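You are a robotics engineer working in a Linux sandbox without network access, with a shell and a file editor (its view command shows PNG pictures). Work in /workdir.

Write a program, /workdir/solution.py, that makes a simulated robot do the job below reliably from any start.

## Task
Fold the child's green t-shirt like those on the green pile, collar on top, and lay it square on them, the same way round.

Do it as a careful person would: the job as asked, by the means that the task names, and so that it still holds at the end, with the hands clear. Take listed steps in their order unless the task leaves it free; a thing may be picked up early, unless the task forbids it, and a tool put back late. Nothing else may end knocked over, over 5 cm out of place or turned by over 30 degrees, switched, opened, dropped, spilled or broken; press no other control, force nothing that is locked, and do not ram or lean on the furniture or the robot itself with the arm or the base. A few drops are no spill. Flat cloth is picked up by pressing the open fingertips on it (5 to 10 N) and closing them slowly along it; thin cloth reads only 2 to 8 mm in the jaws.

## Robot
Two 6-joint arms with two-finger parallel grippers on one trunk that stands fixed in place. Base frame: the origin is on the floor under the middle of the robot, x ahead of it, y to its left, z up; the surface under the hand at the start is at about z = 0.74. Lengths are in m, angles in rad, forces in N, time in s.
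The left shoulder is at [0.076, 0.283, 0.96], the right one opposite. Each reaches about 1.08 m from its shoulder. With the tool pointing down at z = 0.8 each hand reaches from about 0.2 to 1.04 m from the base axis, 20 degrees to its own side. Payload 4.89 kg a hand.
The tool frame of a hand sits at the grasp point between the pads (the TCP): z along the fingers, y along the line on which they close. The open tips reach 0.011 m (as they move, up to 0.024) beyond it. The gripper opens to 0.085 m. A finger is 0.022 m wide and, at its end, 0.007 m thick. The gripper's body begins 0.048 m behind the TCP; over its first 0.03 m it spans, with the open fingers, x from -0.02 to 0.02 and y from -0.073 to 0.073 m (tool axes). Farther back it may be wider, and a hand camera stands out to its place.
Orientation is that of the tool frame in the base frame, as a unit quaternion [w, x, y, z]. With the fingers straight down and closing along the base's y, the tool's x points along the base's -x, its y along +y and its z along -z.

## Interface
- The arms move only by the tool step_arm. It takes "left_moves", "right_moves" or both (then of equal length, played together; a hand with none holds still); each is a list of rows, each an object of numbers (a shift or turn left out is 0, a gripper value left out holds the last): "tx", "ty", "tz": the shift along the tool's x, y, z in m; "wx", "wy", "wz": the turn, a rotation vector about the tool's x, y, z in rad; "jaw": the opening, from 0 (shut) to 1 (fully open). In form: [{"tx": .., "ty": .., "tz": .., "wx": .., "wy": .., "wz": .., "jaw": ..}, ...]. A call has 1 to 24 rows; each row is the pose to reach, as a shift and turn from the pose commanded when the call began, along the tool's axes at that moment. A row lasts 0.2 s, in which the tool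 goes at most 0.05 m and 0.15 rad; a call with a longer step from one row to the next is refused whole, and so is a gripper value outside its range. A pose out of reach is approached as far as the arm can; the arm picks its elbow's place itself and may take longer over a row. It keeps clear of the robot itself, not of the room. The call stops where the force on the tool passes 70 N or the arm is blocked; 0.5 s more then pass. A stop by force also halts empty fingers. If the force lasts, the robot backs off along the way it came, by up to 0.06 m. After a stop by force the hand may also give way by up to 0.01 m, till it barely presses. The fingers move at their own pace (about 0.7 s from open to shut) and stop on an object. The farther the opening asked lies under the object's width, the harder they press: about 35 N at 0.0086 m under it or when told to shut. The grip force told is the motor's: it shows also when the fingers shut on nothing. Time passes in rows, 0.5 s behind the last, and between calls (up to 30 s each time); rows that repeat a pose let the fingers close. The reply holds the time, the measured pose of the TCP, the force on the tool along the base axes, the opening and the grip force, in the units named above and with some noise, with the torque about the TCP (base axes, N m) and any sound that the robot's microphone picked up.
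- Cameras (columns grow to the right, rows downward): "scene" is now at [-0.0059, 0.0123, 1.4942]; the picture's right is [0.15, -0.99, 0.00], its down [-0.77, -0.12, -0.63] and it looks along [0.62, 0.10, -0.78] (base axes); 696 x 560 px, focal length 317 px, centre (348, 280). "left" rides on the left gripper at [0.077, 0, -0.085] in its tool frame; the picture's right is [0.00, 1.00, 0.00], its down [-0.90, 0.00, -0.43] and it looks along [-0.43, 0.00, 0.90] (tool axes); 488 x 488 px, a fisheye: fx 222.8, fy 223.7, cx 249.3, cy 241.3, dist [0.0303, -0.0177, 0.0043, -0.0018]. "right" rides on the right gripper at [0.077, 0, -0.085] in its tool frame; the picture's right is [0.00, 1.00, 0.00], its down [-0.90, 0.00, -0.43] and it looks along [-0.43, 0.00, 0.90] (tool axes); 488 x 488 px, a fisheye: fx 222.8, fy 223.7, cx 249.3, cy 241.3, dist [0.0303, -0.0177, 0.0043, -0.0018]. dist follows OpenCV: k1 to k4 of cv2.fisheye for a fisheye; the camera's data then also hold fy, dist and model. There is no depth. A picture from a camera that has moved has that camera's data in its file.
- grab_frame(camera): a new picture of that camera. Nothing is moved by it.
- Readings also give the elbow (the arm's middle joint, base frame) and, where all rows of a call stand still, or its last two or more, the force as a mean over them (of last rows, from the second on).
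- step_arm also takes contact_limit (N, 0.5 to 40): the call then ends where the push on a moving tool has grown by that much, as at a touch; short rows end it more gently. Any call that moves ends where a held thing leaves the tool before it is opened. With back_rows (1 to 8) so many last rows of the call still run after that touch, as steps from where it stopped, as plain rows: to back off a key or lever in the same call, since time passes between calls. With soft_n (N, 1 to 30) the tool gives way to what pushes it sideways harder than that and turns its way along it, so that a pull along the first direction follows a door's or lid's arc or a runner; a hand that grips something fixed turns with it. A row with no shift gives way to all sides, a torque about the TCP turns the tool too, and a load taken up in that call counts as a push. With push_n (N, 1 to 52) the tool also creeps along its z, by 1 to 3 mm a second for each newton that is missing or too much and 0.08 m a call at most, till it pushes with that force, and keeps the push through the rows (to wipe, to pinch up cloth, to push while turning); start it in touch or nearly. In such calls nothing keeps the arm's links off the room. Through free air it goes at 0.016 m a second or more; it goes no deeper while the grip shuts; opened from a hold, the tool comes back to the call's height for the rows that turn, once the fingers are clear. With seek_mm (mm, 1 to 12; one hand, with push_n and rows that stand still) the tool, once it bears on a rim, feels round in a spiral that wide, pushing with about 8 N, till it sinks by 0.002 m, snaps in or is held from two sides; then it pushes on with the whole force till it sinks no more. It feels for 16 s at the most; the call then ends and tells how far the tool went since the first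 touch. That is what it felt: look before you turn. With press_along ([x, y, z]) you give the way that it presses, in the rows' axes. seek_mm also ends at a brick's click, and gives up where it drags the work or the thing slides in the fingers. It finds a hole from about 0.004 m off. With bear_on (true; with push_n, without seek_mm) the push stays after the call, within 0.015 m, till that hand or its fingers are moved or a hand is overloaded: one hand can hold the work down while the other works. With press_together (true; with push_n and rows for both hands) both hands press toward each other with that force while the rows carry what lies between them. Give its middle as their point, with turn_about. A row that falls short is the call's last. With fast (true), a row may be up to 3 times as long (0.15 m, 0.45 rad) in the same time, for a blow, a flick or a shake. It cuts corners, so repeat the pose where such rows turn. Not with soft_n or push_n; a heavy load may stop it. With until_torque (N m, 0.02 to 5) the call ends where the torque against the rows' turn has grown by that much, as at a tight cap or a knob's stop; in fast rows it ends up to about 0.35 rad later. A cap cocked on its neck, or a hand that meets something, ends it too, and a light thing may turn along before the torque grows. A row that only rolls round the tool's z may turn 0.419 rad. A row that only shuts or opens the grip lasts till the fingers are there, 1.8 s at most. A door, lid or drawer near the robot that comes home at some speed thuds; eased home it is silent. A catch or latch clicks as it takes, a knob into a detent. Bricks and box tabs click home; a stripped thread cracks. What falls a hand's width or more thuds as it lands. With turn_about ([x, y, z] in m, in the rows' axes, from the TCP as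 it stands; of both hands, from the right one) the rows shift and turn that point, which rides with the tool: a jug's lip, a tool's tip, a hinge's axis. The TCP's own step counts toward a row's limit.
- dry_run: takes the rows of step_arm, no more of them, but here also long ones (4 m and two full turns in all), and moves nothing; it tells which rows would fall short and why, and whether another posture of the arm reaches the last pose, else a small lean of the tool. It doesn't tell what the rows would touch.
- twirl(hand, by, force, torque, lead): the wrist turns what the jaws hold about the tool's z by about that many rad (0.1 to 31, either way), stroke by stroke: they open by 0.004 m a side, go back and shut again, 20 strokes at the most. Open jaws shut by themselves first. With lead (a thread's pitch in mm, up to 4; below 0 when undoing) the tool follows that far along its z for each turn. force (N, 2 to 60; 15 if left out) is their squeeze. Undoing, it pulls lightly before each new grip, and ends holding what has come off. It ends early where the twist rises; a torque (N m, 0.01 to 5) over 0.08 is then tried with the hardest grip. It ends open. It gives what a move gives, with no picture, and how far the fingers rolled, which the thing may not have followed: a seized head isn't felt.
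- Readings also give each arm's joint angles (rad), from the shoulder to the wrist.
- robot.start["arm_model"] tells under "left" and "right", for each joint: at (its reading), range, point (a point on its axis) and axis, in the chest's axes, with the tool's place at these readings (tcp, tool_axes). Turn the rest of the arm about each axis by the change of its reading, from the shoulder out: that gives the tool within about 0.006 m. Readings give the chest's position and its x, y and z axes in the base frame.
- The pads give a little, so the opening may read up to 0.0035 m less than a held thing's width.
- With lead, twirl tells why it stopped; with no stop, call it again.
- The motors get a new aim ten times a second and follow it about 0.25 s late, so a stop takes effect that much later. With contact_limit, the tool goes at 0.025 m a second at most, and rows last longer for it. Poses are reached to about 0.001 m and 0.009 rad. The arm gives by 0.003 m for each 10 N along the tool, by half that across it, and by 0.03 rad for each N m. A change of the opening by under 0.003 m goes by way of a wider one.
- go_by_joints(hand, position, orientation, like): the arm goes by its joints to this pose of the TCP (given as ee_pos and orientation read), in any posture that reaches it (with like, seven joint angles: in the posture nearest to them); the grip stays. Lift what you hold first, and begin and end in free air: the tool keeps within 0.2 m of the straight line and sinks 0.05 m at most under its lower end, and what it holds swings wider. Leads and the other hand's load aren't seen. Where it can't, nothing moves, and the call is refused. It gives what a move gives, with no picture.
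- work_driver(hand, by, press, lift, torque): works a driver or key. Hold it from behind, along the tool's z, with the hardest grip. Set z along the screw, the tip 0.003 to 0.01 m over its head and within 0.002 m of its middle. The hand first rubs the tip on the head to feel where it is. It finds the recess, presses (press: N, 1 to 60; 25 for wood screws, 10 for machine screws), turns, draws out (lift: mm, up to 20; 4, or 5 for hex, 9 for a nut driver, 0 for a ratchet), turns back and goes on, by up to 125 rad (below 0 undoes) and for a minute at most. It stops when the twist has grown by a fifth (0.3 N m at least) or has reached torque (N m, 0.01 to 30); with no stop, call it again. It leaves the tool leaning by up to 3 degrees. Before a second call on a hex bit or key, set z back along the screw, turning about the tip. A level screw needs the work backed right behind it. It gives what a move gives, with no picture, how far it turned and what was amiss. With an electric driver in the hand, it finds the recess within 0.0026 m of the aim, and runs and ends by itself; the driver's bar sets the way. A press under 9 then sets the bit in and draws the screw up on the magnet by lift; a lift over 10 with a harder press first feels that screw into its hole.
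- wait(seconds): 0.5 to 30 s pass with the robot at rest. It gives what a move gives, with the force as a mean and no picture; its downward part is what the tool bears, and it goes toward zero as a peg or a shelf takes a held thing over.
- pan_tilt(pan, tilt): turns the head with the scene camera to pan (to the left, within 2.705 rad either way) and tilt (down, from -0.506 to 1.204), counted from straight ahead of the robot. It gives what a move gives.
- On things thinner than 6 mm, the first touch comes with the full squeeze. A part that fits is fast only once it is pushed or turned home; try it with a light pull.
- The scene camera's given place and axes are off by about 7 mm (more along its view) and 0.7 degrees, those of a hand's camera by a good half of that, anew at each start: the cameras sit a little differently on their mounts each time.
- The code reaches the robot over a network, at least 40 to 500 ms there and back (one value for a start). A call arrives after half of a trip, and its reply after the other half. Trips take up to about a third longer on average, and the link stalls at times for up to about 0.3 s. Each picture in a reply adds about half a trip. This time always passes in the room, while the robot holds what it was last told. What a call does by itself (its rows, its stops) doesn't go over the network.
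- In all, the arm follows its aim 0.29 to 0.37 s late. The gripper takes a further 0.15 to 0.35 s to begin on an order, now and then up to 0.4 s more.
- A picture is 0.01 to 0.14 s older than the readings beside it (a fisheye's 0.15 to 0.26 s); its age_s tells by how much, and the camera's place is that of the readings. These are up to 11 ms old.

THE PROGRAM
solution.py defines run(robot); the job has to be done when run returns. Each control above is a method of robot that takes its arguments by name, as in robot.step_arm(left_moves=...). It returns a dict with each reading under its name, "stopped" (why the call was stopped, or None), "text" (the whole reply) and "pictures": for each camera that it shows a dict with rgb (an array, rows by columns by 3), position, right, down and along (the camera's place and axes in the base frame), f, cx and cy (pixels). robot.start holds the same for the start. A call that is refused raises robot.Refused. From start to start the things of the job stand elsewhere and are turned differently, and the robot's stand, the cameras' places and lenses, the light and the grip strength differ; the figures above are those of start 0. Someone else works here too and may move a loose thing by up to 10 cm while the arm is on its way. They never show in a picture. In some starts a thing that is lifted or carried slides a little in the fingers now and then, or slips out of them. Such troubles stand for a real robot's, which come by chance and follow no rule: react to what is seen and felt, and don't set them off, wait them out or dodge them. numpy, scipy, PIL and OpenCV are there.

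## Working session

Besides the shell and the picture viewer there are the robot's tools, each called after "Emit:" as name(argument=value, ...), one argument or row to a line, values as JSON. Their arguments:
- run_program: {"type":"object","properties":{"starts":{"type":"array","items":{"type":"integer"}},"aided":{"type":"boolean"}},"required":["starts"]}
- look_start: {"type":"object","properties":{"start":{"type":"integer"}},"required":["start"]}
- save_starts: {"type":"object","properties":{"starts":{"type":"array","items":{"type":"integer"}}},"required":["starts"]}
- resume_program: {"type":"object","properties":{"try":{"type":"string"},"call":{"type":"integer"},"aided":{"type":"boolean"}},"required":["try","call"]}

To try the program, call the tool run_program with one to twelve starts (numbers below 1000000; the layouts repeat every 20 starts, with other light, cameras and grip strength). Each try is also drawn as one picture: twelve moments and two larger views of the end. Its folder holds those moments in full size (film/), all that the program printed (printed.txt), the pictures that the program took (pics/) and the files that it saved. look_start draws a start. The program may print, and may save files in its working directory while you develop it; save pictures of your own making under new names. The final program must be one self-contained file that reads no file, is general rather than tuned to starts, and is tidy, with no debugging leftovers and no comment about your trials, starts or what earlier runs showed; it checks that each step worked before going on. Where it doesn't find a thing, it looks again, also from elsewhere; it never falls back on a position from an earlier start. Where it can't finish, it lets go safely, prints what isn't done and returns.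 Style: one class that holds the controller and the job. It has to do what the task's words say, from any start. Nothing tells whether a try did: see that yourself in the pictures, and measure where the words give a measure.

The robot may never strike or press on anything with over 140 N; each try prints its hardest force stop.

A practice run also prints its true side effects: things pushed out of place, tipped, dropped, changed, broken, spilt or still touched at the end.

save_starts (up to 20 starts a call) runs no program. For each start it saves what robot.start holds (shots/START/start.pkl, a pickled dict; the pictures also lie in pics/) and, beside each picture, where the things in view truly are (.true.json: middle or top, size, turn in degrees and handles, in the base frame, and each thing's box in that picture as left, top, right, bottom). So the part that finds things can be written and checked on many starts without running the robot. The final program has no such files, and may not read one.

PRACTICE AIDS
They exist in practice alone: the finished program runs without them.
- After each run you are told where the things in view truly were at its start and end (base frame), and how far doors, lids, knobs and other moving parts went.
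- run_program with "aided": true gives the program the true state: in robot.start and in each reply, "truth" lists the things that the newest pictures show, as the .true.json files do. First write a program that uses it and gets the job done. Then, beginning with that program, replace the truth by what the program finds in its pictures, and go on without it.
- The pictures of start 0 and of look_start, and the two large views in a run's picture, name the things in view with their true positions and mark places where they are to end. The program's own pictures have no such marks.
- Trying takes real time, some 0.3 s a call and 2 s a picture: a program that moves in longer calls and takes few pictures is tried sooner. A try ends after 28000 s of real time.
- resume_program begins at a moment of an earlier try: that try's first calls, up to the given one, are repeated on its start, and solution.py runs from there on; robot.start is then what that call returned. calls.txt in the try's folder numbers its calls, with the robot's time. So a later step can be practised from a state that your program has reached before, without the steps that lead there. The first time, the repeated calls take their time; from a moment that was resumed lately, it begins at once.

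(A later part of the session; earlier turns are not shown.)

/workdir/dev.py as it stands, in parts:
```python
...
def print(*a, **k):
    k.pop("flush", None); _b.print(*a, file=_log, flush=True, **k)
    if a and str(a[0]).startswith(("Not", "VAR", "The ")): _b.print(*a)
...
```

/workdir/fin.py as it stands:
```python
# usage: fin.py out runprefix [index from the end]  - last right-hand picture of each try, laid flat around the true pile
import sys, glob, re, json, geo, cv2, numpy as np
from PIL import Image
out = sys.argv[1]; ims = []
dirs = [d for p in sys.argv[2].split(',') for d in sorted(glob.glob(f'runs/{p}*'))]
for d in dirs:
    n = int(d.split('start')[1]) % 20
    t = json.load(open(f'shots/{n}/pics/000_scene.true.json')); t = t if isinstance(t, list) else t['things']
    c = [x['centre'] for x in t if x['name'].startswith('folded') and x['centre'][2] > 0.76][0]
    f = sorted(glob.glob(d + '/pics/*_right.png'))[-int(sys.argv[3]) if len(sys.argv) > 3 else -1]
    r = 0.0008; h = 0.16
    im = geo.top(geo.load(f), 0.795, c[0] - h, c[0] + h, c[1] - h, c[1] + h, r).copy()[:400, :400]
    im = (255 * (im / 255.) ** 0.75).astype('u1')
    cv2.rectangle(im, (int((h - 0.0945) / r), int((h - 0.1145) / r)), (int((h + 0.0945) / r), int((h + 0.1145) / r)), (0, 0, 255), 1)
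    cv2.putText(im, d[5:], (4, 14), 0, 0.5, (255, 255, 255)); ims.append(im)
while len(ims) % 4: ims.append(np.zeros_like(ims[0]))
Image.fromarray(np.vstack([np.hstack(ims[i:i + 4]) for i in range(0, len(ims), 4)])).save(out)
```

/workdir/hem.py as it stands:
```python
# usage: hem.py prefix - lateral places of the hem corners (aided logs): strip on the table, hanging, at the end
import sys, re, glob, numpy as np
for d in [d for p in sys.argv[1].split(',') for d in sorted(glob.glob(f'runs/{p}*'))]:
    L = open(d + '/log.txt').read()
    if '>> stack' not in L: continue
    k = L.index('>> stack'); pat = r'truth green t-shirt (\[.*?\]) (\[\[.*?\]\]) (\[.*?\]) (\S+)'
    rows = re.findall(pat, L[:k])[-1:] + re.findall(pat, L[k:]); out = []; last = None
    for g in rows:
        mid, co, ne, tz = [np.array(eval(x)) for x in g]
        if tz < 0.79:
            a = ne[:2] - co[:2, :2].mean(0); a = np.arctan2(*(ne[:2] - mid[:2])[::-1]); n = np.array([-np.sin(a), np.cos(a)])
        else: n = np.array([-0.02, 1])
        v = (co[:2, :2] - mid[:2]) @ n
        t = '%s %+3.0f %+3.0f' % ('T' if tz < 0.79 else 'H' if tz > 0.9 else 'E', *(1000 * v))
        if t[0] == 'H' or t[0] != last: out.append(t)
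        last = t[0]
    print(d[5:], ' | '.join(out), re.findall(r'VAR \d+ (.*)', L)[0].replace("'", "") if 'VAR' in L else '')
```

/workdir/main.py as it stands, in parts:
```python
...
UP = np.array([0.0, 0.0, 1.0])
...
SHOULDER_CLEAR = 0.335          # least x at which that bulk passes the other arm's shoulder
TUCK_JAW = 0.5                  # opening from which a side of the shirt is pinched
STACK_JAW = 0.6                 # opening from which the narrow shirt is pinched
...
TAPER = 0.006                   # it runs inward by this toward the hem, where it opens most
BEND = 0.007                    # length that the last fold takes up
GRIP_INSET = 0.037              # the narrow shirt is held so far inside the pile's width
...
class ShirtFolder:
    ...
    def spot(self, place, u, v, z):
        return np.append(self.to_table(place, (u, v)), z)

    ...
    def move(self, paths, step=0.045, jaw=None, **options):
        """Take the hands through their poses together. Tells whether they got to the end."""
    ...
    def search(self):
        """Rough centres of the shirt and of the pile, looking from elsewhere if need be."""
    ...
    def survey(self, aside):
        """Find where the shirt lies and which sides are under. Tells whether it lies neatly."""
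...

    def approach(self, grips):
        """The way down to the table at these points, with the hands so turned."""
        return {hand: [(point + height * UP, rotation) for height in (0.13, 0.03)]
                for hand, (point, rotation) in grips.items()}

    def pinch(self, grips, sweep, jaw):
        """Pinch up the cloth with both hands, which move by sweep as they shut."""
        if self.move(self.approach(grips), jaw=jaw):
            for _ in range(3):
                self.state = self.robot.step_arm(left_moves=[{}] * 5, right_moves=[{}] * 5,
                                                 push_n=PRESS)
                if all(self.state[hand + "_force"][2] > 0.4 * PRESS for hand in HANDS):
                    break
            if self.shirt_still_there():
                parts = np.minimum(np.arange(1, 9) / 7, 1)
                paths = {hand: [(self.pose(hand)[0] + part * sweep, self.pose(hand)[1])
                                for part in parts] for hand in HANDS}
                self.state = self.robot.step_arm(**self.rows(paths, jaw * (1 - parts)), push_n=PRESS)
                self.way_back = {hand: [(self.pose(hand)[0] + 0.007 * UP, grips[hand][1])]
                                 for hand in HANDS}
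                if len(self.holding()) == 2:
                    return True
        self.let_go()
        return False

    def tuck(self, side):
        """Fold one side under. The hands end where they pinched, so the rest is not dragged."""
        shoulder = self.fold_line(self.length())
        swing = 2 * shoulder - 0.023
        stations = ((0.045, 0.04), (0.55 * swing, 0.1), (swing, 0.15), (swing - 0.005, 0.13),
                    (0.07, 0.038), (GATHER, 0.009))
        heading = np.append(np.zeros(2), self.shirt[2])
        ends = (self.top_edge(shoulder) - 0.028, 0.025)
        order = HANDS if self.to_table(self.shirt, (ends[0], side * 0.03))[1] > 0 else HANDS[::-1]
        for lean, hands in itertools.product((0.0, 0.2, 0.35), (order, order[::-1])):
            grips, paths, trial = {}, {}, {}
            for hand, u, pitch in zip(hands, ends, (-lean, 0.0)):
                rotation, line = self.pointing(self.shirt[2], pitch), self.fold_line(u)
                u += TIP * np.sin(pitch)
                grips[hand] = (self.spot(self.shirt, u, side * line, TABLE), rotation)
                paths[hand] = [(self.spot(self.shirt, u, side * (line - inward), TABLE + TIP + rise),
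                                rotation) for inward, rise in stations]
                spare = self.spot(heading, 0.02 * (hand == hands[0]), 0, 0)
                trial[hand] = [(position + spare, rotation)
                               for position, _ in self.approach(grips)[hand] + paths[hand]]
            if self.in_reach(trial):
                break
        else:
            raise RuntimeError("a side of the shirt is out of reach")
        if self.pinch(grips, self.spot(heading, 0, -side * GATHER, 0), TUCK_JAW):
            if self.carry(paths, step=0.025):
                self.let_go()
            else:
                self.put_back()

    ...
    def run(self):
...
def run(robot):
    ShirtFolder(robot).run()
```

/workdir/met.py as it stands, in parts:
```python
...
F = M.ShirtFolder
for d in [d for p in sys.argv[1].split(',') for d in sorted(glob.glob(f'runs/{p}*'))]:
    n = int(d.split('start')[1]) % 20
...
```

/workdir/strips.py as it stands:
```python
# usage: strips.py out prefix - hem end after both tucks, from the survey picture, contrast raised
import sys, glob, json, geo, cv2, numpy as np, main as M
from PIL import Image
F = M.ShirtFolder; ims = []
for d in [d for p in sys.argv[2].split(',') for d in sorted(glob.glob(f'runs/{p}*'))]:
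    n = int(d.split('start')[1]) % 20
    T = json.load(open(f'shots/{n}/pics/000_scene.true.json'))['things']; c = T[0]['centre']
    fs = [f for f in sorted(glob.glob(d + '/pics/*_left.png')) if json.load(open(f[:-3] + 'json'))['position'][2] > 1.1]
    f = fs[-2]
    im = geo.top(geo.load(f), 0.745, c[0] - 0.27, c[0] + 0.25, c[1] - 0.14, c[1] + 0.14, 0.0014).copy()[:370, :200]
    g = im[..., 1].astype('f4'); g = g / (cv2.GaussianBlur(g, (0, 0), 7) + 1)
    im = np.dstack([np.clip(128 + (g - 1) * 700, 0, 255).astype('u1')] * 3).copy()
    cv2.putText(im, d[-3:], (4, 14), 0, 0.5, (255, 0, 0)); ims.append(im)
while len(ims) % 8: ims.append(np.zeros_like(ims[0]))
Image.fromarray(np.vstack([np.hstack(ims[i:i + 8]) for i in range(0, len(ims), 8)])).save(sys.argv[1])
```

```bash
cd /workdir; python hem.py 027; python met.py 027; python fin.py pics/f027.png 027; grep -l "Not done" runs/027*/log.txt; grep -h "<< misfit" runs/027*/log.txt | awk '{print $4}' | sort -g | head -30 | tail -8
```

```text
027_start320 T  -2 +11 | H +40 -27 | E +41 -45 {TAPER: 0.011}
027_start322 T  -5  -3 | H +30 -10 | E +27 -24 {TAPER: 0.011}
027_start323 T  -4  -4 | H +22  -7 | E +23 -14 {TAPER: 0.011}
027_start325 T  +9 +12 | H +13 -12 | E +20 -11 {TAPER: 0.006}
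027_start327 T  -2  -5 | H +27 -15 | E +28 -27 {TAPER: 0.006}
027_start328 T  +3 -14 | H +24 -23 | E +36 -40 {TAPER: 0.006}
027_start331 T  +4 -11 | H +26 -11 | E +28 -20 {TAPER: 0.006}
027_start334 T  +4  -6 | H +12 -11 | E +16  -1 {TAPER: 0.006}
027_start336 T  -6 +14 | H +22 -12 | E +11 -25 {TAPER: 0.011}
027_start337 T  +3  +7 | H +15  -8 | E +17 -10 {TAPER: 0.011}
027_start338 T +10 +12 | H +29 -10 | E +37 -10 {TAPER: 0.011}
027_start339 T -11 -14 | H  +9 -16 | E +15 -22 {TAPER: 0.006}
027_start320 size 0.208 x 0.190 ratio 0.99 1.08 area 1.00 off +0.005 +0.005 yaw -2 | mid -0.002 hem +0.098 neck +0.095 z 0.790 hemz 0.786 top 0.824 {TAPER: 0.011}
027_start322 size 0.218 x 0.190 ratio 1.02 1.04 area 1.01 off +0.008 +0.006 yaw -2 | mid +0.002 hem +0.102 neck +0.094 z 0.802 hemz 0.788 top 0.819 {TAPER: 0.011}
027_start323 size 0.218 x 0.192 ratio 1.02 1.05 area 1.02 off +0.006 +0.001 yaw -1 | mid +0.003 hem +0.098 neck +0.099 z 0.793 hemz 0.790 top 0.825 {TAPER: 0.011}
027_start325 size 0.220 x 0.188 ratio 1.00 1.02 area 1.00 off +0.006 +0.006 yaw +1 | mid -0.001 hem +0.104 neck +0.095 z 0.805 hemz 0.787 top 0.821 {TAPER: 0.006}
027_start327 size 0.212 x 0.208 ratio 0.98 1.14 area 1.03 off +0.002 +0.005 yaw -2 | mid -0.004 hem +0.096 neck +0.090 z 0.794 hemz 0.786 top 0.821 {TAPER: 0.006}
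027_start328 size 0.212 x 0.190 ratio 1.01 1.07 area 1.00 off +0.005 +0.010 yaw +3 | mid +0.001 hem +0.081 neck +0.097 z 0.786 hemz 0.795 top 0.826 {TAPER: 0.006}
027_start331 size 0.218 x 0.194 ratio 1.02 1.08 area 1.02 off +0.008 +0.005 yaw -4 | mid +0.003 hem +0.105 neck +0.099 z 0.806 hemz 0.788 top 0.825 {TAPER: 0.006}
027_start334 size 0.212 x 0.184 ratio 0.99 1.02 area 0.96 off +0.005 +0.002 yaw -3 | mid -0.006 hem +0.093 neck +0.094 z 0.808 hemz 0.790 top 0.822 {TAPER: 0.006}
027_start336 size 0.216 x 0.180 ratio 1.00 0.98 area 0.95 off +0.006 -0.002 yaw -2 | mid -0.001 hem +0.092 neck +0.099 z 0.800 hemz 0.789 top 0.822 {TAPER: 0.011}
027_start337 size 0.218 x 0.180 ratio 1.00 0.97 area 0.96 off +0.004 +0.001 yaw -1 | mid -0.006 hem +0.100 neck +0.093 z 0.806 hemz 0.790 top 0.819 {TAPER: 0.011}
027_start338 size 0.222 x 0.194 ratio 1.02 1.04 area 1.00 off +0.008 +0.006 yaw +6 | mid +0.005 hem +0.102 neck +0.100 z 0.803 hemz 0.786 top 0.826 {TAPER: 0.011}
027_start339 size 0.216 x 0.200 ratio 0.98 1.08 area 0.99 off +0.004 +0.005 yaw -1 | mid -0.006 hem +0.098 neck +0.093 z 0.797 hemz 0.786 top 0.823 {TAPER: 0.006}
5.9999999999999995e-05
0.001024
0.012631999999999999
0.01326
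0.013271999999999999
0.013335999999999999
0.013368
0.013372
```

View /workdir/pics/f027.png

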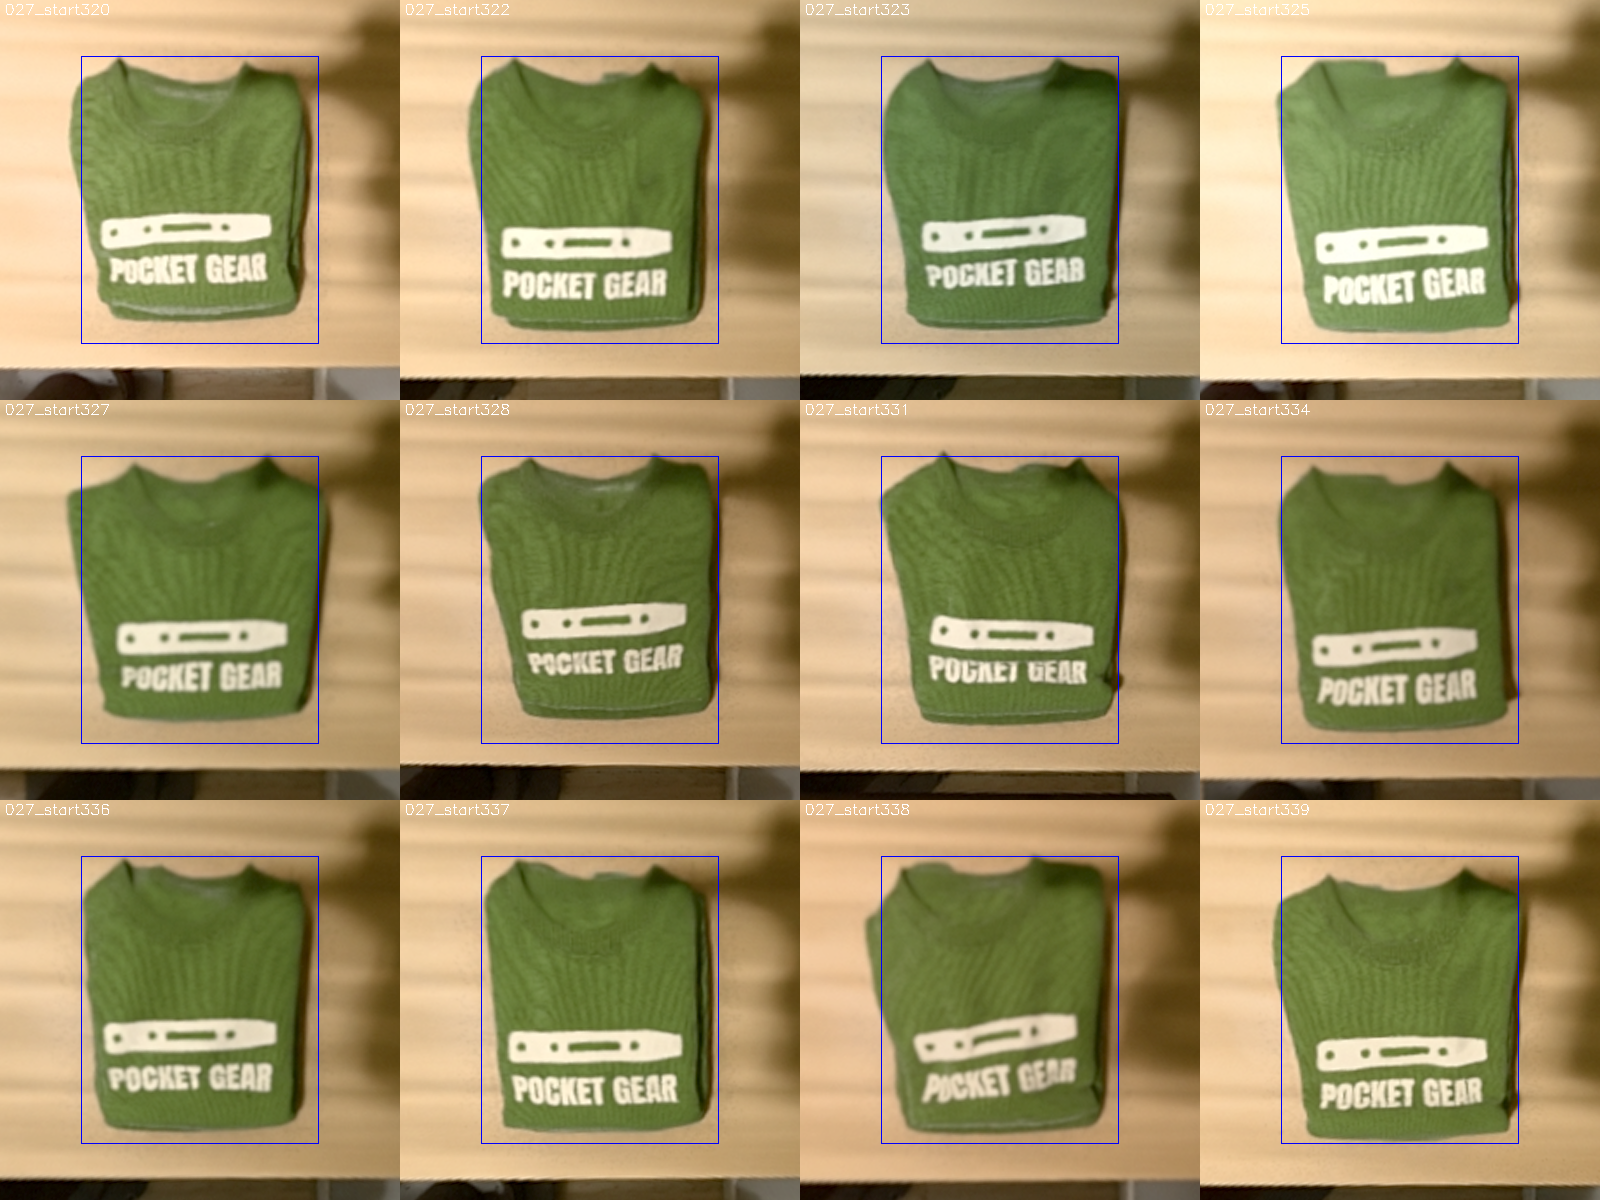

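```bash
cd /workdir; grep -l "misfit -> 0.001024" runs/027*/log.txt; for s in 338 328; do echo == $s; grep -e "<< survey" -e "truth green" -e "<< first_look" runs/027_start$s/log.txt | cut -c1-250; sed -n '/>> stack/,/<< stack/p' runs/027_start$s/log.txt | grep -v truth | cut -c1-200; done; python strips.py pics/strips.png 027
```

```text
runs/027_start336/log.txt
== 338
      truth green t-shirt [0.5, -0.074, 0.742] [[0.272, 0.096, 0.742], [0.266, -0.237, 0.742], [0.61, -0.328, 0.743], [0.619, 0.176, 0.743]] [0.703, -0.078, 0.742] 0.748
<< first_look -> None shirt [ 0.2705 -0.0674 -0.0186] set() pile [ 0.3979 -0.4978  0.0333] [0.2115 0.1783] 0.7806836152126102
      truth green t-shirt [0.502, -0.108, 0.745] [[0.274, -0.054, 0.742], [0.267, -0.231, 0.742], [0.612, -0.323, 0.742], [0.614, -0.1, 0.741]] [0.701, -0.079, 0.744] 0.761
<< survey -> True shirt [ 0.2727 -0.0594 -0.0332] {1} pile [ 0.3974 -0.4984  0.0282] [0.2115 0.1783] 0.7806836152126102
      truth green t-shirt [0.502, -0.108, 0.745] [[0.274, -0.054, 0.742], [0.267, -0.23, 0.742], [0.612, -0.323, 0.742], [0.614, -0.1, 0.741]] [0.701, -0.079, 0.745] 0.761
      truth green t-shirt [0.504, -0.066, 0.749] [[0.273, -0.056, 0.742], [0.29, -0.054, 0.746], [0.625, -0.076, 0.745], [0.613, -0.109, 0.741]] [0.696, -0.066, 0.742] 0.77
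<< survey -> True shirt [ 0.2733 -0.0528 -0.0457] {1, -1} pile [ 0.3976 -0.4984  0.0292] [0.2115 0.1783] 0.7806836152126102
      truth green t-shirt [0.504, -0.066, 0.748] [[0.274, -0.056, 0.742], [0.29, -0.054, 0.746], [0.624, -0.076, 0.745], [0.612, -0.11, 0.741]] [0.695, -0.068, 0.742] 0.768
      truth green t-shirt [0.516, -0.496, 0.956] [[0.5, -0.467, 0.813], [0.493, -0.506, 0.84], [0.506, -0.469, 0.915], [0.517, -0.532, 0.896]] [0.553, -0.481, 0.876] 1.066
      truth green t-shirt [0.405, -0.498, 0.799] [[0.507, -0.459, 0.783], [0.497, -0.506, 0.788], [0.445, -0.469, 0.799], [0.455, -0.536, 0.799]] [0.5, -0.48, 0.803] 0.826
>> stack []
   #49 step t=75.3 real=481  | l [0.512 0.003 0.772] Fz0.0 w0.0509 g0 | r [ 0.498 -0.117  0.769] Fz1.0 w0.0518 g1 
   #50 step t=77.1 real=499  | l [0.512 0.002 0.764] Fz9.3 w0.0514 g2 | r [ 0.498 -0.118  0.767] Fz5.5 w0.0518 g1 
   #51 pic left
   #52 pic right
<< shirt_still_there -> True
   #53 step t=87.1 real=717  | l [0.512 0.002 0.767] Fz6.6 w0.0065 g6 | r [ 0.498 -0.117  0.77 ] Fz6.3 w0.0064 g15 
<< pinch -> True
   #54 step t=90.1 real=760  | l [0.511 0.007 1.064] Fz-0.9 w0.0065 g6 | r [ 0.503 -0.122  1.063] Fz-0.4 w0.0060 g14 
   #55 dry left hand would fall short: row 1 (row 1: joint 3 at its end (1 is at the shoulder); short by 0.009 m and 0.0 
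   #56 dry every row is in reach
   #57 dry every row is in reach
   #58 step t=94.5 real=804  | l [ 0.509 -0.428  1.061] Fz0.6 w0.0065 g6 | r [ 0.509 -0.554  1.067] Fz0.4 w0.0060 g14 
   #59 pic right
<< fit -> [ 0.394  -0.4981  0.0304]
<< pile_moved -> False
   #60 step t=99.6 real=866  | l [ 0.349 -0.428  0.845] Fz0.1 w0.0057 g6 | r [ 0.354 -0.558  0.847] Fz0.6 w0.0048 g39 
   #61 step t=101.9 real=895  | l [ 0.326 -0.433  0.826] Fz-0.3 w0.0057 g6 | r [ 0.331 -0.559  0.826] Fz1.0 w0.0048 g39 
   #62 step t=103.0 real=906  | l [ 0.326 -0.433  0.828] Fz-0.6 w0.0250 g0 | r [ 0.33  -0.559  0.829] Fz-0.3 w0.0258 g0 
   #63 step t=104.8 real=917  | l [ 0.328 -0.389  0.917] Fz-0.7 w0.0250 g0 | r [ 0.336 -0.557  0.929] Fz0.8 w0.0258 g0 
<< stack -> True shirt [ 0.2733 -0.0528 -0.0457] {1, -1} pile [ 0.3976 -0.4984  0.0292] [0.2115 0.1783] 0.7806836152126102
== 328
      truth green t-shirt [0.53, 0.006, 0.742] [[0.303, 0.178, 0.742], [0.295, -0.155, 0.742], [0.639, -0.249, 0.743], [0.651, 0.255, 0.743]] [0.733, 0.001, 0.742] 0.749
<< first_look -> None shirt [ 0.3023  0.0129 -0.0306] set() pile [ 0.4459 -0.3994  0.0392] [0.2122 0.1779] 0.7691431617359947
      truth green t-shirt [0.53, 0.006, 0.742] [[0.303, 0.178, 0.742], [0.295, -0.155, 0.742], [0.639, -0.249, 0.742], [0.651, 0.255, 0.743]] [0.733, 0.001, 0.742] 0.748
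      truth green t-shirt [0.528, -0.03, 0.746] [[0.301, 0.011, 0.742], [0.294, -0.149, 0.742], [0.638, -0.245, 0.742], [0.645, -0.006, 0.741]] [0.729, -0.005, 0.742] 0.763
<< survey -> True shirt [ 0.3009  0.0152 -0.0321] {1} pile [ 0.4461 -0.3995  0.0382] [0.2122 0.1779] 0.7691431617359947
      truth green t-shirt [0.529, -0.03, 0.745] [[0.301, 0.011, 0.742], [0.294, -0.149, 0.742], [0.639, -0.243, 0.742], [0.645, -0.006, 0.741]] [0.729, -0.005, 0.742] 0.762
      truth green t-shirt [0.529, 0.007, 0.748] [[0.302, 0.012, 0.742], [0.299, -0.005, 0.742], [0.643, 0.029, 0.745], [0.645, -0.007, 0.741]] [0.725, 0.005, 0.742] 0.767
<< survey -> True shirt [ 0.3008  0.0158 -0.0333] {1, -1} pile [ 0.4459 -0.3995  0.0386] [0.2122 0.1779] 0.7691431617359947
      truth green t-shirt [0.529, 0.007, 0.748] [[0.302, 0.012, 0.742], [0.299, -0.005, 0.742], [0.642, 0.029, 0.745], [0.645, -0.007, 0.741]] [0.725, 0.005, 0.742] 0.766
      truth green t-shirt [0.564, -0.393, 0.944] [[0.546, -0.369, 0.811], [0.546, -0.416, 0.821], [0.572, -0.355, 0.919], [0.564, -0.429, 0.89]] [0.596, -0.391, 0.853] 1.052
      truth green t-shirt [0.451, -0.394, 0.8] [[0.548, -0.356, 0.786], [0.514, -0.433, 0.804], [0.482, -0.351, 0.808], [0.494, -0.427, 0.791]] [0.547, -0.386, 0.786] 0.826
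>> stack []
   #49 step t=78.4 real=520  | l [0.53  0.072 0.772] Fz-0.6 w0.0515 g0 | r [ 0.526 -0.045  0.771] Fz0.5 w0.0509 g0 
   #50 step t=80.3 real=541  | l [0.53  0.07  0.765] Fz7.2 w0.0514 g2 | r [ 0.526 -0.045  0.767] Fz6.6 w0.0517 g1 
   #51 pic left
   #52 pic right
<< shirt_still_there -> True
   #53 step t=89.4 real=772  | l [0.53  0.07  0.768] Fz7.2 w0.0078 g5 | r [ 0.527 -0.045  0.77 ] Fz6.3 w0.0087 g7 
<< pinch -> True
   #54 step t=92.5 real=814  | l [0.532 0.078 1.047] Fz0.5 w0.0073 g3 | r [ 0.529 -0.05   1.045] Fz0.3 w0.0083 g5 
   #55 dry every row is in reach
   #56 dry every row is in reach
   #57 step t=96.8 real=857  | l [ 0.56  -0.325  1.048] Fz-0.6 w0.0073 g3 | r [ 0.565 -0.455  1.053] Fz-0.2 w0.0083 g5 
   #58 pic right
<< fit -> [ 0.4473 -0.4044  0.0321]
<< pile_moved -> False
   #59 step t=101.4 real=918  | l [ 0.396 -0.331  0.833] Fz0.2 w0.0073 g3 | r [ 0.4   -0.46   0.834] Fz0.3 w0.0083 g5 
   #60 step t=103.8 real=948 stopped in row 3 (left hand): the force on the tool changed by as much as was asked; the commanded pose now lies on the row's line, as far along as the tool got | l [ 0.37
   #61 step t=105.0 real=963  | l [ 0.374 -0.332  0.818] Fz0.5 w0.0259 g0 | r [ 0.378 -0.46   0.82 ] Fz-0.4 w0.0260 g0 
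   #62 step t=106.9 real=973  | l [ 0.371 -0.286  0.907] Fz-0.5 w0.0259 g0 | r [ 0.376 -0.46   0.918] Fz0.4 w0.0260 g0 
<< stack -> True shirt [ 0.3008  0.0158 -0.0333] {1, -1} pile [ 0.4459 -0.3995  0.0386] [0.2122 0.1779] 0.7691431617359947
```

View /workdir/pics/strips.png

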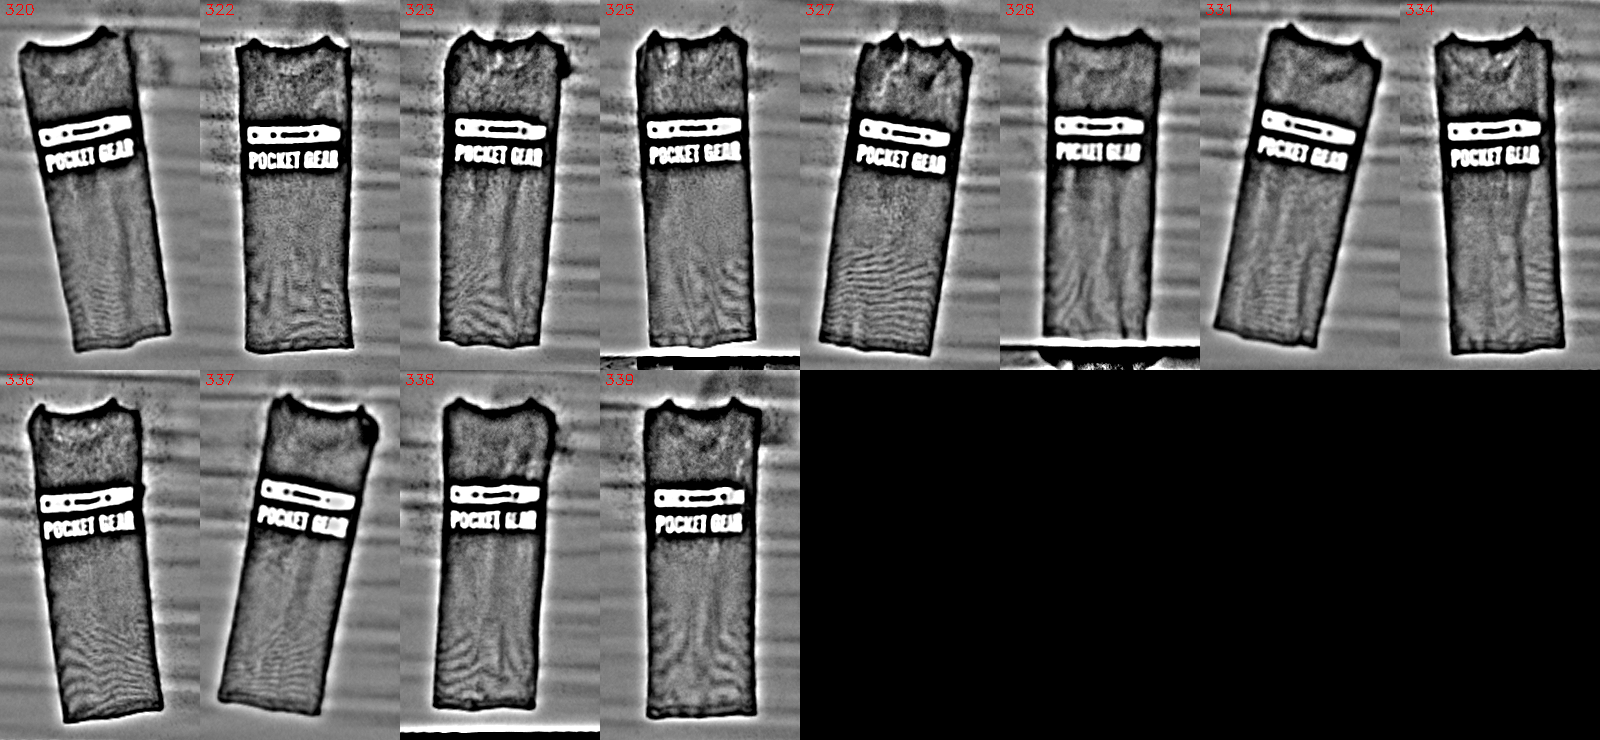

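```bash
cd /workdir; cat > skew.py <<'E'
import sys, re, glob, numpy as np, subprocess
met = {l.split()[0]: float(re.search(r'yaw (\S+)', l)[1]) for l in subprocess.run(['python', 'met.py', sys.argv[1]], capture_output=True, text=True).stdout.splitlines()}
R = []
for d in [d for p in sys.argv[1].split(',') for d in sorted(glob.glob(f'runs/{p}*'))]:
    L = open(d + '/log.txt').read(); k = L.index('>> stack')
    s = np.array(re.findall(r'<< survey.*shirt \[(.*?)\]', L[:k])[-1].split(), float)
    st = re.findall(r'step t.*?\| l \[(.*?)\].*?\| r \[(.*?)\]', L[k:L.index('<< pinch', k)])
    l, r = [np.array(x.split(), float) for x in st[-1]]
    e = (l - r)[:2] @ (np.cos(s[2]), np.sin(s[2])); R.append((1000 * e, met[d[5:]]))
    print(d[5:], 'skew mm %+.1f  yaw %+.0f' % R[-1])
R = np.array(R); print(R.mean(0), R.std(0), np.corrcoef(R.T)[0, 1])
E
python skew.py 024,027
```

```text
024_start240 skew mm +2.2  yaw -3
024_start241 skew mm +3.8  yaw +1
024_start242 skew mm +4.6  yaw +5
024_start243 skew mm +2.7  yaw -2
024_start244 skew mm -0.5  yaw -2
024_start245 skew mm -2.0  yaw +2
024_start246 skew mm -3.5  yaw -1
024_start247 skew mm -9.9  yaw -5
024_start248 skew mm +0.7  yaw +2
024_start249 skew mm +2.4  yaw +0
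024_start250 skew mm +0.1  yaw -2
024_start251 skew mm -1.7  yaw +0
027_start320 skew mm -0.0  yaw -2
027_start322 skew mm -6.3  yaw -2
027_start323 skew mm +0.9  yaw -1
027_start325 skew mm +1.0  yaw +1
027_start327 skew mm +0.4  yaw -2
027_start328 skew mm -0.8  yaw +3
027_start331 skew mm -1.2  yaw -4
027_start334 skew mm +0.6  yaw -3
027_start336 skew mm -0.3  yaw -2
027_start337 skew mm +0.1  yaw -1
027_start338 skew mm +8.5  yaw +6
027_start339 skew mm -1.0  yaw -1
[ 0.03136293 -0.54166667] [3.46922557 2.61373243] 0.6041204027674132
```

```bash
cd /workdir; python - <<'E'
s=open('main.py').read()
def rep(a,b):
    global s
    assert s.count(a)==1,(s.count(a),a)
    s=s.replace(a,b)
rep('''    def approach(self, grips):
        """The way down to the table at these points, with the hands so turned."""
        return {hand: [(point + height * UP, rotation) for height in (0.13, 0.03)]
                for hand, (point, rotation) in grips.items()}
''','''    def approach(self, grips, jaw):
        """Come down over points of the table. The descent is a move of its own, to be exact."""
        return all(self.move({hand: [(point + height * UP, rotation)]
                              for hand, (point, rotation) in grips.items()}, jaw=jaw)
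                   for height in APPROACH)
''')
rep('''        if self.move(self.approach(grips), jaw=jaw):
''','''        if self.approach(grips, jaw):
''')
rep('''                spare = self.spot(heading, 0.02 * (hand == hands[0]), 0, 0)
                trial[hand] = [(position + spare, rotation)
                               for position, _ in self.approach(grips)[hand] + paths[hand]]
''','''                descent = [(grips[hand][0] + height * UP, rotation) for height in APPROACH]
                spare = self.spot(heading, 0.02 * (hand == hands[0]), 0, 0)
                trial[hand] = [(position + spare, rotation) for position, _ in descent + paths[hand]]
''')
rep('''TUCK_JAW = 0.5 ''','''APPROACH = (0.13, 0.03)         # heights over the table on the way down to a pinch
TUCK_JAW = 0.5 ''')
rep("BEND = 0.007 ","BEND = 0.009 ")
open('main.py','w').write(s)
E
cat main.py dev.py > solution.py; python -c "import solution"; rm -f log.txt
```

```text
(no output)
```

Emit:
run_program(
  starts=[284,341,342,346,347,349,350,351,352,353,355,358],
)

```text
start 284: the program ran to its end; ended at 128 s after 74 calls; force stops 0; side effects: none; picture: runs/028_start284/film.png
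truly, at the start (base frame, m): green t-shirt middle [0.613, -0.027, 0.742], its own corners (two of the hem, then the upper outer ends) [[0.374, 0.129, 0.742], [0.39, -0.204, 0.742], [0.739, -0.273, 0.743], [0.716, 0.231, 0.743]], the middle of its top edge [0.816, -0.017, 0.742], 100% lying open; folded green t-shirt middle [0.45, -0.45, 0.771], turned -89.0 degrees; folded green t-shirt middle [0.46, -0.446, 0.75], turned -91.0 degrees; short divider middle [0.57, 0.548, 0.761], turned 0.0 degrees; divider holder middle [0.57, 0.57, 0.747], turned 0.0 degrees; long divider middle [0.57, 0.595, 0.761], turned 0.0 degrees
truly, at the end (base frame, m): green t-shirt middle [0.449, -0.45, 0.8], its own corners (two of the hem, then the upper outer ends) [[0.558, -0.425, 0.786], [0.55, -0.483, 0.789], [0.499, -0.439, 0.8], [0.483, -0.41, 0.791]], the middle of its top edge [0.535, -0.444, 0.797], 24% lying open; folded green t-shirt middle [0.45, -0.45, 0.771], turned -89.0 degrees; folded green t-shirt middle [0.46, -0.446, 0.75], turned -91.0 degrees

start 341: the program ran to its end; ended at 114 s after 74 calls; force stops 0; side effects: none; picture: runs/028_start341/film.png
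truly, at the start (base frame, m): green t-shirt middle [0.51, -0.017, 0.742], its own corners (two of the hem, then the upper outer ends) [[0.303, 0.18, 0.742], [0.258, -0.15, 0.742], [0.589, -0.282, 0.743], [0.658, 0.218, 0.743]], the middle of its top edge [0.711, -0.044, 0.742], 100% lying open; folded green t-shirt middle [0.4, -0.45, 0.771], turned -89.0 degrees; folded green t-shirt middle [0.41, -0.446, 0.75], turned -91.0 degrees
truly, at the end (base frame, m): green t-shirt middle [0.397, -0.445, 0.8], its own corners (two of the hem, then the upper outer ends) [[0.499, -0.423, 0.795], [0.493, -0.447, 0.785], [0.422, -0.427, 0.81], [0.43, -0.471, 0.809]], the middle of its top edge [0.491, -0.448, 0.798], 21% lying open; folded green t-shirt middle [0.4, -0.45, 0.771], turned -89.0 degrees; folded green t-shirt middle [0.41, -0.446, 0.75], turned -91.0 degrees

start 342: the program ran to its end; ended at 120 s after 75 calls; force stops 0; side effects: none; picture: runs/028_start342/film.png
truly, at the start (base frame, m): green t-shirt middle [0.554, -0.041, 0.742], its own corners (two of the hem, then the upper outer ends) [[0.317, 0.118, 0.742], [0.329, -0.215, 0.742], [0.678, -0.289, 0.743], [0.66, 0.215, 0.743]], the middle of its top edge [0.757, -0.034, 0.742], 100% lying open; folded green t-shirt middle [0.4, -0.5, 0.771], turned -89.0 degrees; folded green t-shirt middle [0.41, -0.496, 0.75], turned -91.0 degrees; short divider middle [0.52, 0.498, 0.761], turned 0.0 degrees; divider holder middle [0.52, 0.52, 0.747], turned 0.0 degrees; long divider middle [0.52, 0.545, 0.761], turned 0.0 degrees
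truly, at the end (base frame, m): green t-shirt middle [0.4, -0.499, 0.797], its own corners (two of the hem, then the upper outer ends) [[0.507, -0.467, 0.783], [0.507, -0.51, 0.79], [0.439, -0.467, 0.802], [0.452, -0.506, 0.8]], the middle of its top edge [0.495, -0.498, 0.805], 24% lying open; folded green t-shirt middle [0.4, -0.5, 0.771], turned -89.0 degrees; folded green t-shirt middle [0.41, -0.496, 0.75], turned -91.0 degrees

start 346: the program ran to its end; ended at 123 s after 74 calls; force stops 0; side effects: none; picture: runs/028_start346/film.png
truly, at the start (base frame, m): green t-shirt middle [0.508, 0.068, 0.742], its own corners (two of the hem, then the upper outer ends) [[0.255, 0.199, 0.742], [0.305, -0.131, 0.742], [0.651, -0.163, 0.741], [0.585, 0.334, 0.742]], the middle of its top edge [0.709, 0.097, 0.742], 100% lying open; folded green t-shirt middle [0.4, -0.4, 0.771], turned -89.0 degrees; folded green t-shirt middle [0.41, -0.396, 0.75], turned -91.0 degrees; short divider middle [0.52, 0.598, 0.761], turned 0.0 degrees; divider holder middle [0.52, 0.62, 0.747], turned 0.0 degrees; long divider middle [0.52, 0.645, 0.761], turned 0.0 degrees
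truly, at the end (base frame, m): green t-shirt middle [0.389, -0.397, 0.798], its own corners (two of the hem, then the upper outer ends) [[0.494, -0.383, 0.785], [0.49, -0.406, 0.792], [0.419, -0.372, 0.795], [0.424, -0.424, 0.79]], the middle of its top edge [0.489, -0.392, 0.798], 22% lying open; folded green t-shirt middle [0.4, -0.4, 0.771], turned -89.0 degrees; folded green t-shirt middle [0.41, -0.396, 0.75], turned -91.0 degrees

start 347: the program ran to its end; ended at 119 s after 76 calls; force stops 0; side effects: none; picture: runs/028_start347/film.png
truly, at the start (base frame, m): green t-shirt middle [0.609, 0.144, 0.742], its own corners (two of the hem, then the upper outer ends) [[0.398, 0.336, 0.742], [0.36, 0.005, 0.742], [0.694, -0.119, 0.743], [0.752, 0.382, 0.743]], the middle of its top edge [0.811, 0.121, 0.742], 100% lying open; folded green t-shirt middle [0.45, -0.3, 0.771], turned -89.0 degrees; folded green t-shirt middle [0.46, -0.296, 0.75], turned -91.0 degrees; short divider middle [0.57, 0.698, 0.761], turned 0.0 degrees
truly, at the end (base frame, m): green t-shirt middle [0.443, -0.295, 0.799], its own corners (two of the hem, then the upper outer ends) [[0.548, -0.261, 0.785], [0.552, -0.314, 0.795], [0.471, -0.261, 0.805], [0.485, -0.326, 0.794]], the middle of its top edge [0.539, -0.29, 0.8], 23% lying open; folded green t-shirt middle [0.45, -0.3, 0.771], turned -89.0 degrees; folded green t-shirt middle [0.46, -0.296, 0.75], turned -91.0 degrees

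start 349: the program ran to its end; ended at 115 s after 74 calls; force stops 0; side effects: none; picture: runs/028_start349/film.png
truly, at the start (base frame, m): green t-shirt middle [0.535, -0.001, 0.742], its own corners (two of the hem, then the upper outer ends) [[0.33, 0.197, 0.742], [0.282, -0.132, 0.742], [0.612, -0.267, 0.743], [0.685, 0.232, 0.743]], the middle of its top edge [0.736, -0.03, 0.742], 100% lying open; folded green t-shirt middle [0.4, -0.45, 0.771], turned -89.0 degrees; folded green t-shirt middle [0.41, -0.446, 0.75], turned -91.0 degrees
truly, at the end (base frame, m): green t-shirt middle [0.397, -0.452, 0.797], its own corners (two of the hem, then the upper outer ends) [[0.506, -0.414, 0.791], [0.504, -0.474, 0.792], [0.424, -0.427, 0.794], [0.441, -0.502, 0.791]], the middle of its top edge [0.498, -0.446, 0.8], 24% lying open; folded green t-shirt middle [0.4, -0.45, 0.771], turned -89.0 degrees; folded green t-shirt middle [0.41, -0.446, 0.75], turned -91.0 degrees

start 350: the program ran to its end; ended at 119 s after 74 calls; force stops 0; side effects: none; picture: runs/028_start350/film.png
truly, at the start (base frame, m): green t-shirt middle [0.642, 0.077, 0.742], its own corners (two of the hem, then the upper outer ends) [[0.385, 0.2, 0.742], [0.444, -0.128, 0.742], [0.8, -0.151, 0.743], [0.71, 0.346, 0.743]], the middle of its top edge [0.842, 0.113, 0.742], 100% lying open; folded green t-shirt middle [0.5, -0.35, 0.771], turned -89.0 degrees; folded green t-shirt middle [0.51, -0.346, 0.75], turned -91.0 degrees
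truly, at the end (base frame, m): green t-shirt middle [0.496, -0.351, 0.8], its own corners (two of the hem, then the upper outer ends) [[0.602, -0.317, 0.785], [0.594, -0.385, 0.791], [0.534, -0.304, 0.809], [0.549, -0.388, 0.802]], the middle of its top edge [0.59, -0.352, 0.796], 23% lying open; folded green t-shirt middle [0.5, -0.35, 0.771], turned -89.0 degrees; folded green t-shirt middle [0.51, -0.346, 0.75], turned -91.0 degrees

start 351: the program ran to its end; ended at 131 s after 74 calls; force stops 0; side effects: none; picture: runs/028_start351/film.png
truly, at the start (base frame, m): green t-shirt middle [0.473, 0.063, 0.742], its own corners (two of the hem, then the upper outer ends) [[0.279, 0.272, 0.742], [0.213, -0.054, 0.742], [0.535, -0.207, 0.743], [0.636, 0.287, 0.743]], the middle of its top edge [0.672, 0.022, 0.742], 100% lying open; folded green t-shirt middle [0.35, -0.4, 0.771], turned -89.0 degrees; folded green t-shirt middle [0.36, -0.396, 0.75], turned -91.0 degrees
truly, at the end (base frame, m): green t-shirt middle [0.341, -0.401, 0.798], its own corners (two of the hem, then the upper outer ends) [[0.456, -0.38, 0.784], [0.449, -0.413, 0.79], [0.37, -0.372, 0.798], [0.367, -0.47, 0.799]], the middle of its top edge [0.437, -0.393, 0.803], 22% lying open; folded green t-shirt middle [0.35, -0.4, 0.771], turned -89.0 degrees; folded green t-shirt middle [0.36, -0.396, 0.75], turned -91.0 degrees

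start 352: the program ran to its end; ended at 141 s after 79 calls; force stops 0; side effects: none; picture: runs/028_start352/film.png
truly, at the start (base frame, m): green t-shirt middle [0.458, 0.01, 0.742], its own corners (two of the hem, then the upper outer ends) [[0.219, 0.166, 0.742], [0.235, -0.167, 0.742], [0.585, -0.236, 0.743], [0.561, 0.268, 0.743]], the middle of its top edge [0.661, 0.02, 0.742], 100% lying open; folded green t-shirt middle [0.35, -0.45, 0.771], turned -89.0 degrees; folded green t-shirt middle [0.36, -0.446, 0.75], turned -91.0 degrees
truly, at the end (base frame, m): green t-shirt middle [0.343, -0.448, 0.797], its own corners (two of the hem, then the upper outer ends) [[0.454, -0.434, 0.786], [0.452, -0.465, 0.788], [0.368, -0.402, 0.795], [0.362, -0.517, 0.793]], the middle of its top edge [0.441, -0.444, 0.806], 22% lying open; folded green t-shirt middle [0.35, -0.45, 0.771], turned -89.0 degrees; folded green t-shirt middle [0.36, -0.446, 0.75], turned -91.0 degrees

start 353: the program ran to its end; ended at 118 s after 74 calls; force stops 0; side effects: none; picture: runs/028_start353/film.png
truly, at the start (base frame, m): green t-shirt middle [0.515, -0.013, 0.742], its own corners (two of the hem, then the upper outer ends) [[0.3, 0.174, 0.742], [0.269, -0.157, 0.742], [0.606, -0.275, 0.743], [0.653, 0.227, 0.743]], the middle of its top edge [0.717, -0.032, 0.742], 100% lying open; folded green t-shirt middle [0.4, -0.45, 0.771], turned -89.0 degrees; folded green t-shirt middle [0.41, -0.445, 0.75], turned -91.0 degrees
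truly, at the end (base frame, m): green t-shirt middle [0.398, -0.451, 0.802], its own corners (two of the hem, then the upper outer ends) [[0.498, -0.436, 0.783], [0.487, -0.446, 0.788], [0.445, -0.445, 0.818], [0.432, -0.432, 0.809]], the middle of its top edge [0.494, -0.444, 0.81], 22% lying open; folded green t-shirt middle [0.4, -0.45, 0.771], turned -89.0 degrees; folded green t-shirt middle [0.41, -0.445, 0.75], turned -91.0 degrees

start 355: the program ran to its end; ended at 131 s after 74 calls; force stops 0; side effects: none; picture: runs/028_start355/film.png
truly, at the start (base frame, m): green t-shirt middle [0.531, 0.01, 0.742], its own corners (two of the hem, then the upper outer ends) [[0.298, 0.175, 0.742], [0.301, -0.158, 0.742], [0.648, -0.241, 0.743], [0.644, 0.263, 0.743]], the middle of its top edge [0.734, 0.011, 0.742], 100% lying open; folded green t-shirt middle [0.35, -0.4, 0.771], turned -89.0 degrees; folded green t-shirt middle [0.36, -0.396, 0.75], turned -91.0 degrees; short divider middle [0.47, 0.598, 0.761], turned 0.0 degrees; divider holder middle [0.47, 0.62, 0.747], turned 0.0 degrees; long divider middle [0.47, 0.645, 0.761], turned 0.0 degrees
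truly, at the end (base frame, m): green t-shirt middle [0.344, -0.393, 0.8], its own corners (two of the hem, then the upper outer ends) [[0.454, -0.381, 0.784], [0.438, -0.406, 0.788], [0.374, -0.354, 0.8], [0.39, -0.423, 0.793]], the middle of its top edge [0.442, -0.396, 0.8], 22% lying open; folded green t-shirt middle [0.35, -0.4, 0.771], turned -89.0 degrees; folded green t-shirt middle [0.36, -0.396, 0.75], turned -91.0 degrees

start 358: the program ran to its end; ended at 108 s after 75 calls; force stops 0; side effects: none; picture: runs/028_start358/film.png
truly, at the start (base frame, m): green t-shirt middle [0.5, -0.074, 0.742], its own corners (two of the hem, then the upper outer ends) [[0.272, 0.096, 0.742], [0.266, -0.237, 0.742], [0.61, -0.328, 0.743], [0.619, 0.176, 0.743]], the middle of its top edge [0.703, -0.078, 0.742], 100% lying open; folded green t-shirt middle [0.4, -0.5, 0.771], turned -89.0 degrees; folded green t-shirt middle [0.41, -0.496, 0.75], turned -91.0 degrees; short divider middle [0.52, 0.498, 0.761], turned 0.0 degrees
truly, at the end (base frame, m): green t-shirt middle [0.405, -0.5, 0.796], its own corners (two of the hem, then the upper outer ends) [[0.521, -0.465, 0.771], [0.532, -0.522, 0.795], [0.445, -0.451, 0.807], [0.442, -0.552, 0.792]], the middle of its top edge [0.497, -0.489, 0.807], 25% lying open; folded green t-shirt middle [0.4, -0.5, 0.771], turned -89.0 degrees; folded green t-shirt middle [0.41, -0.496, 0.75], turned -91.0 degrees
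```

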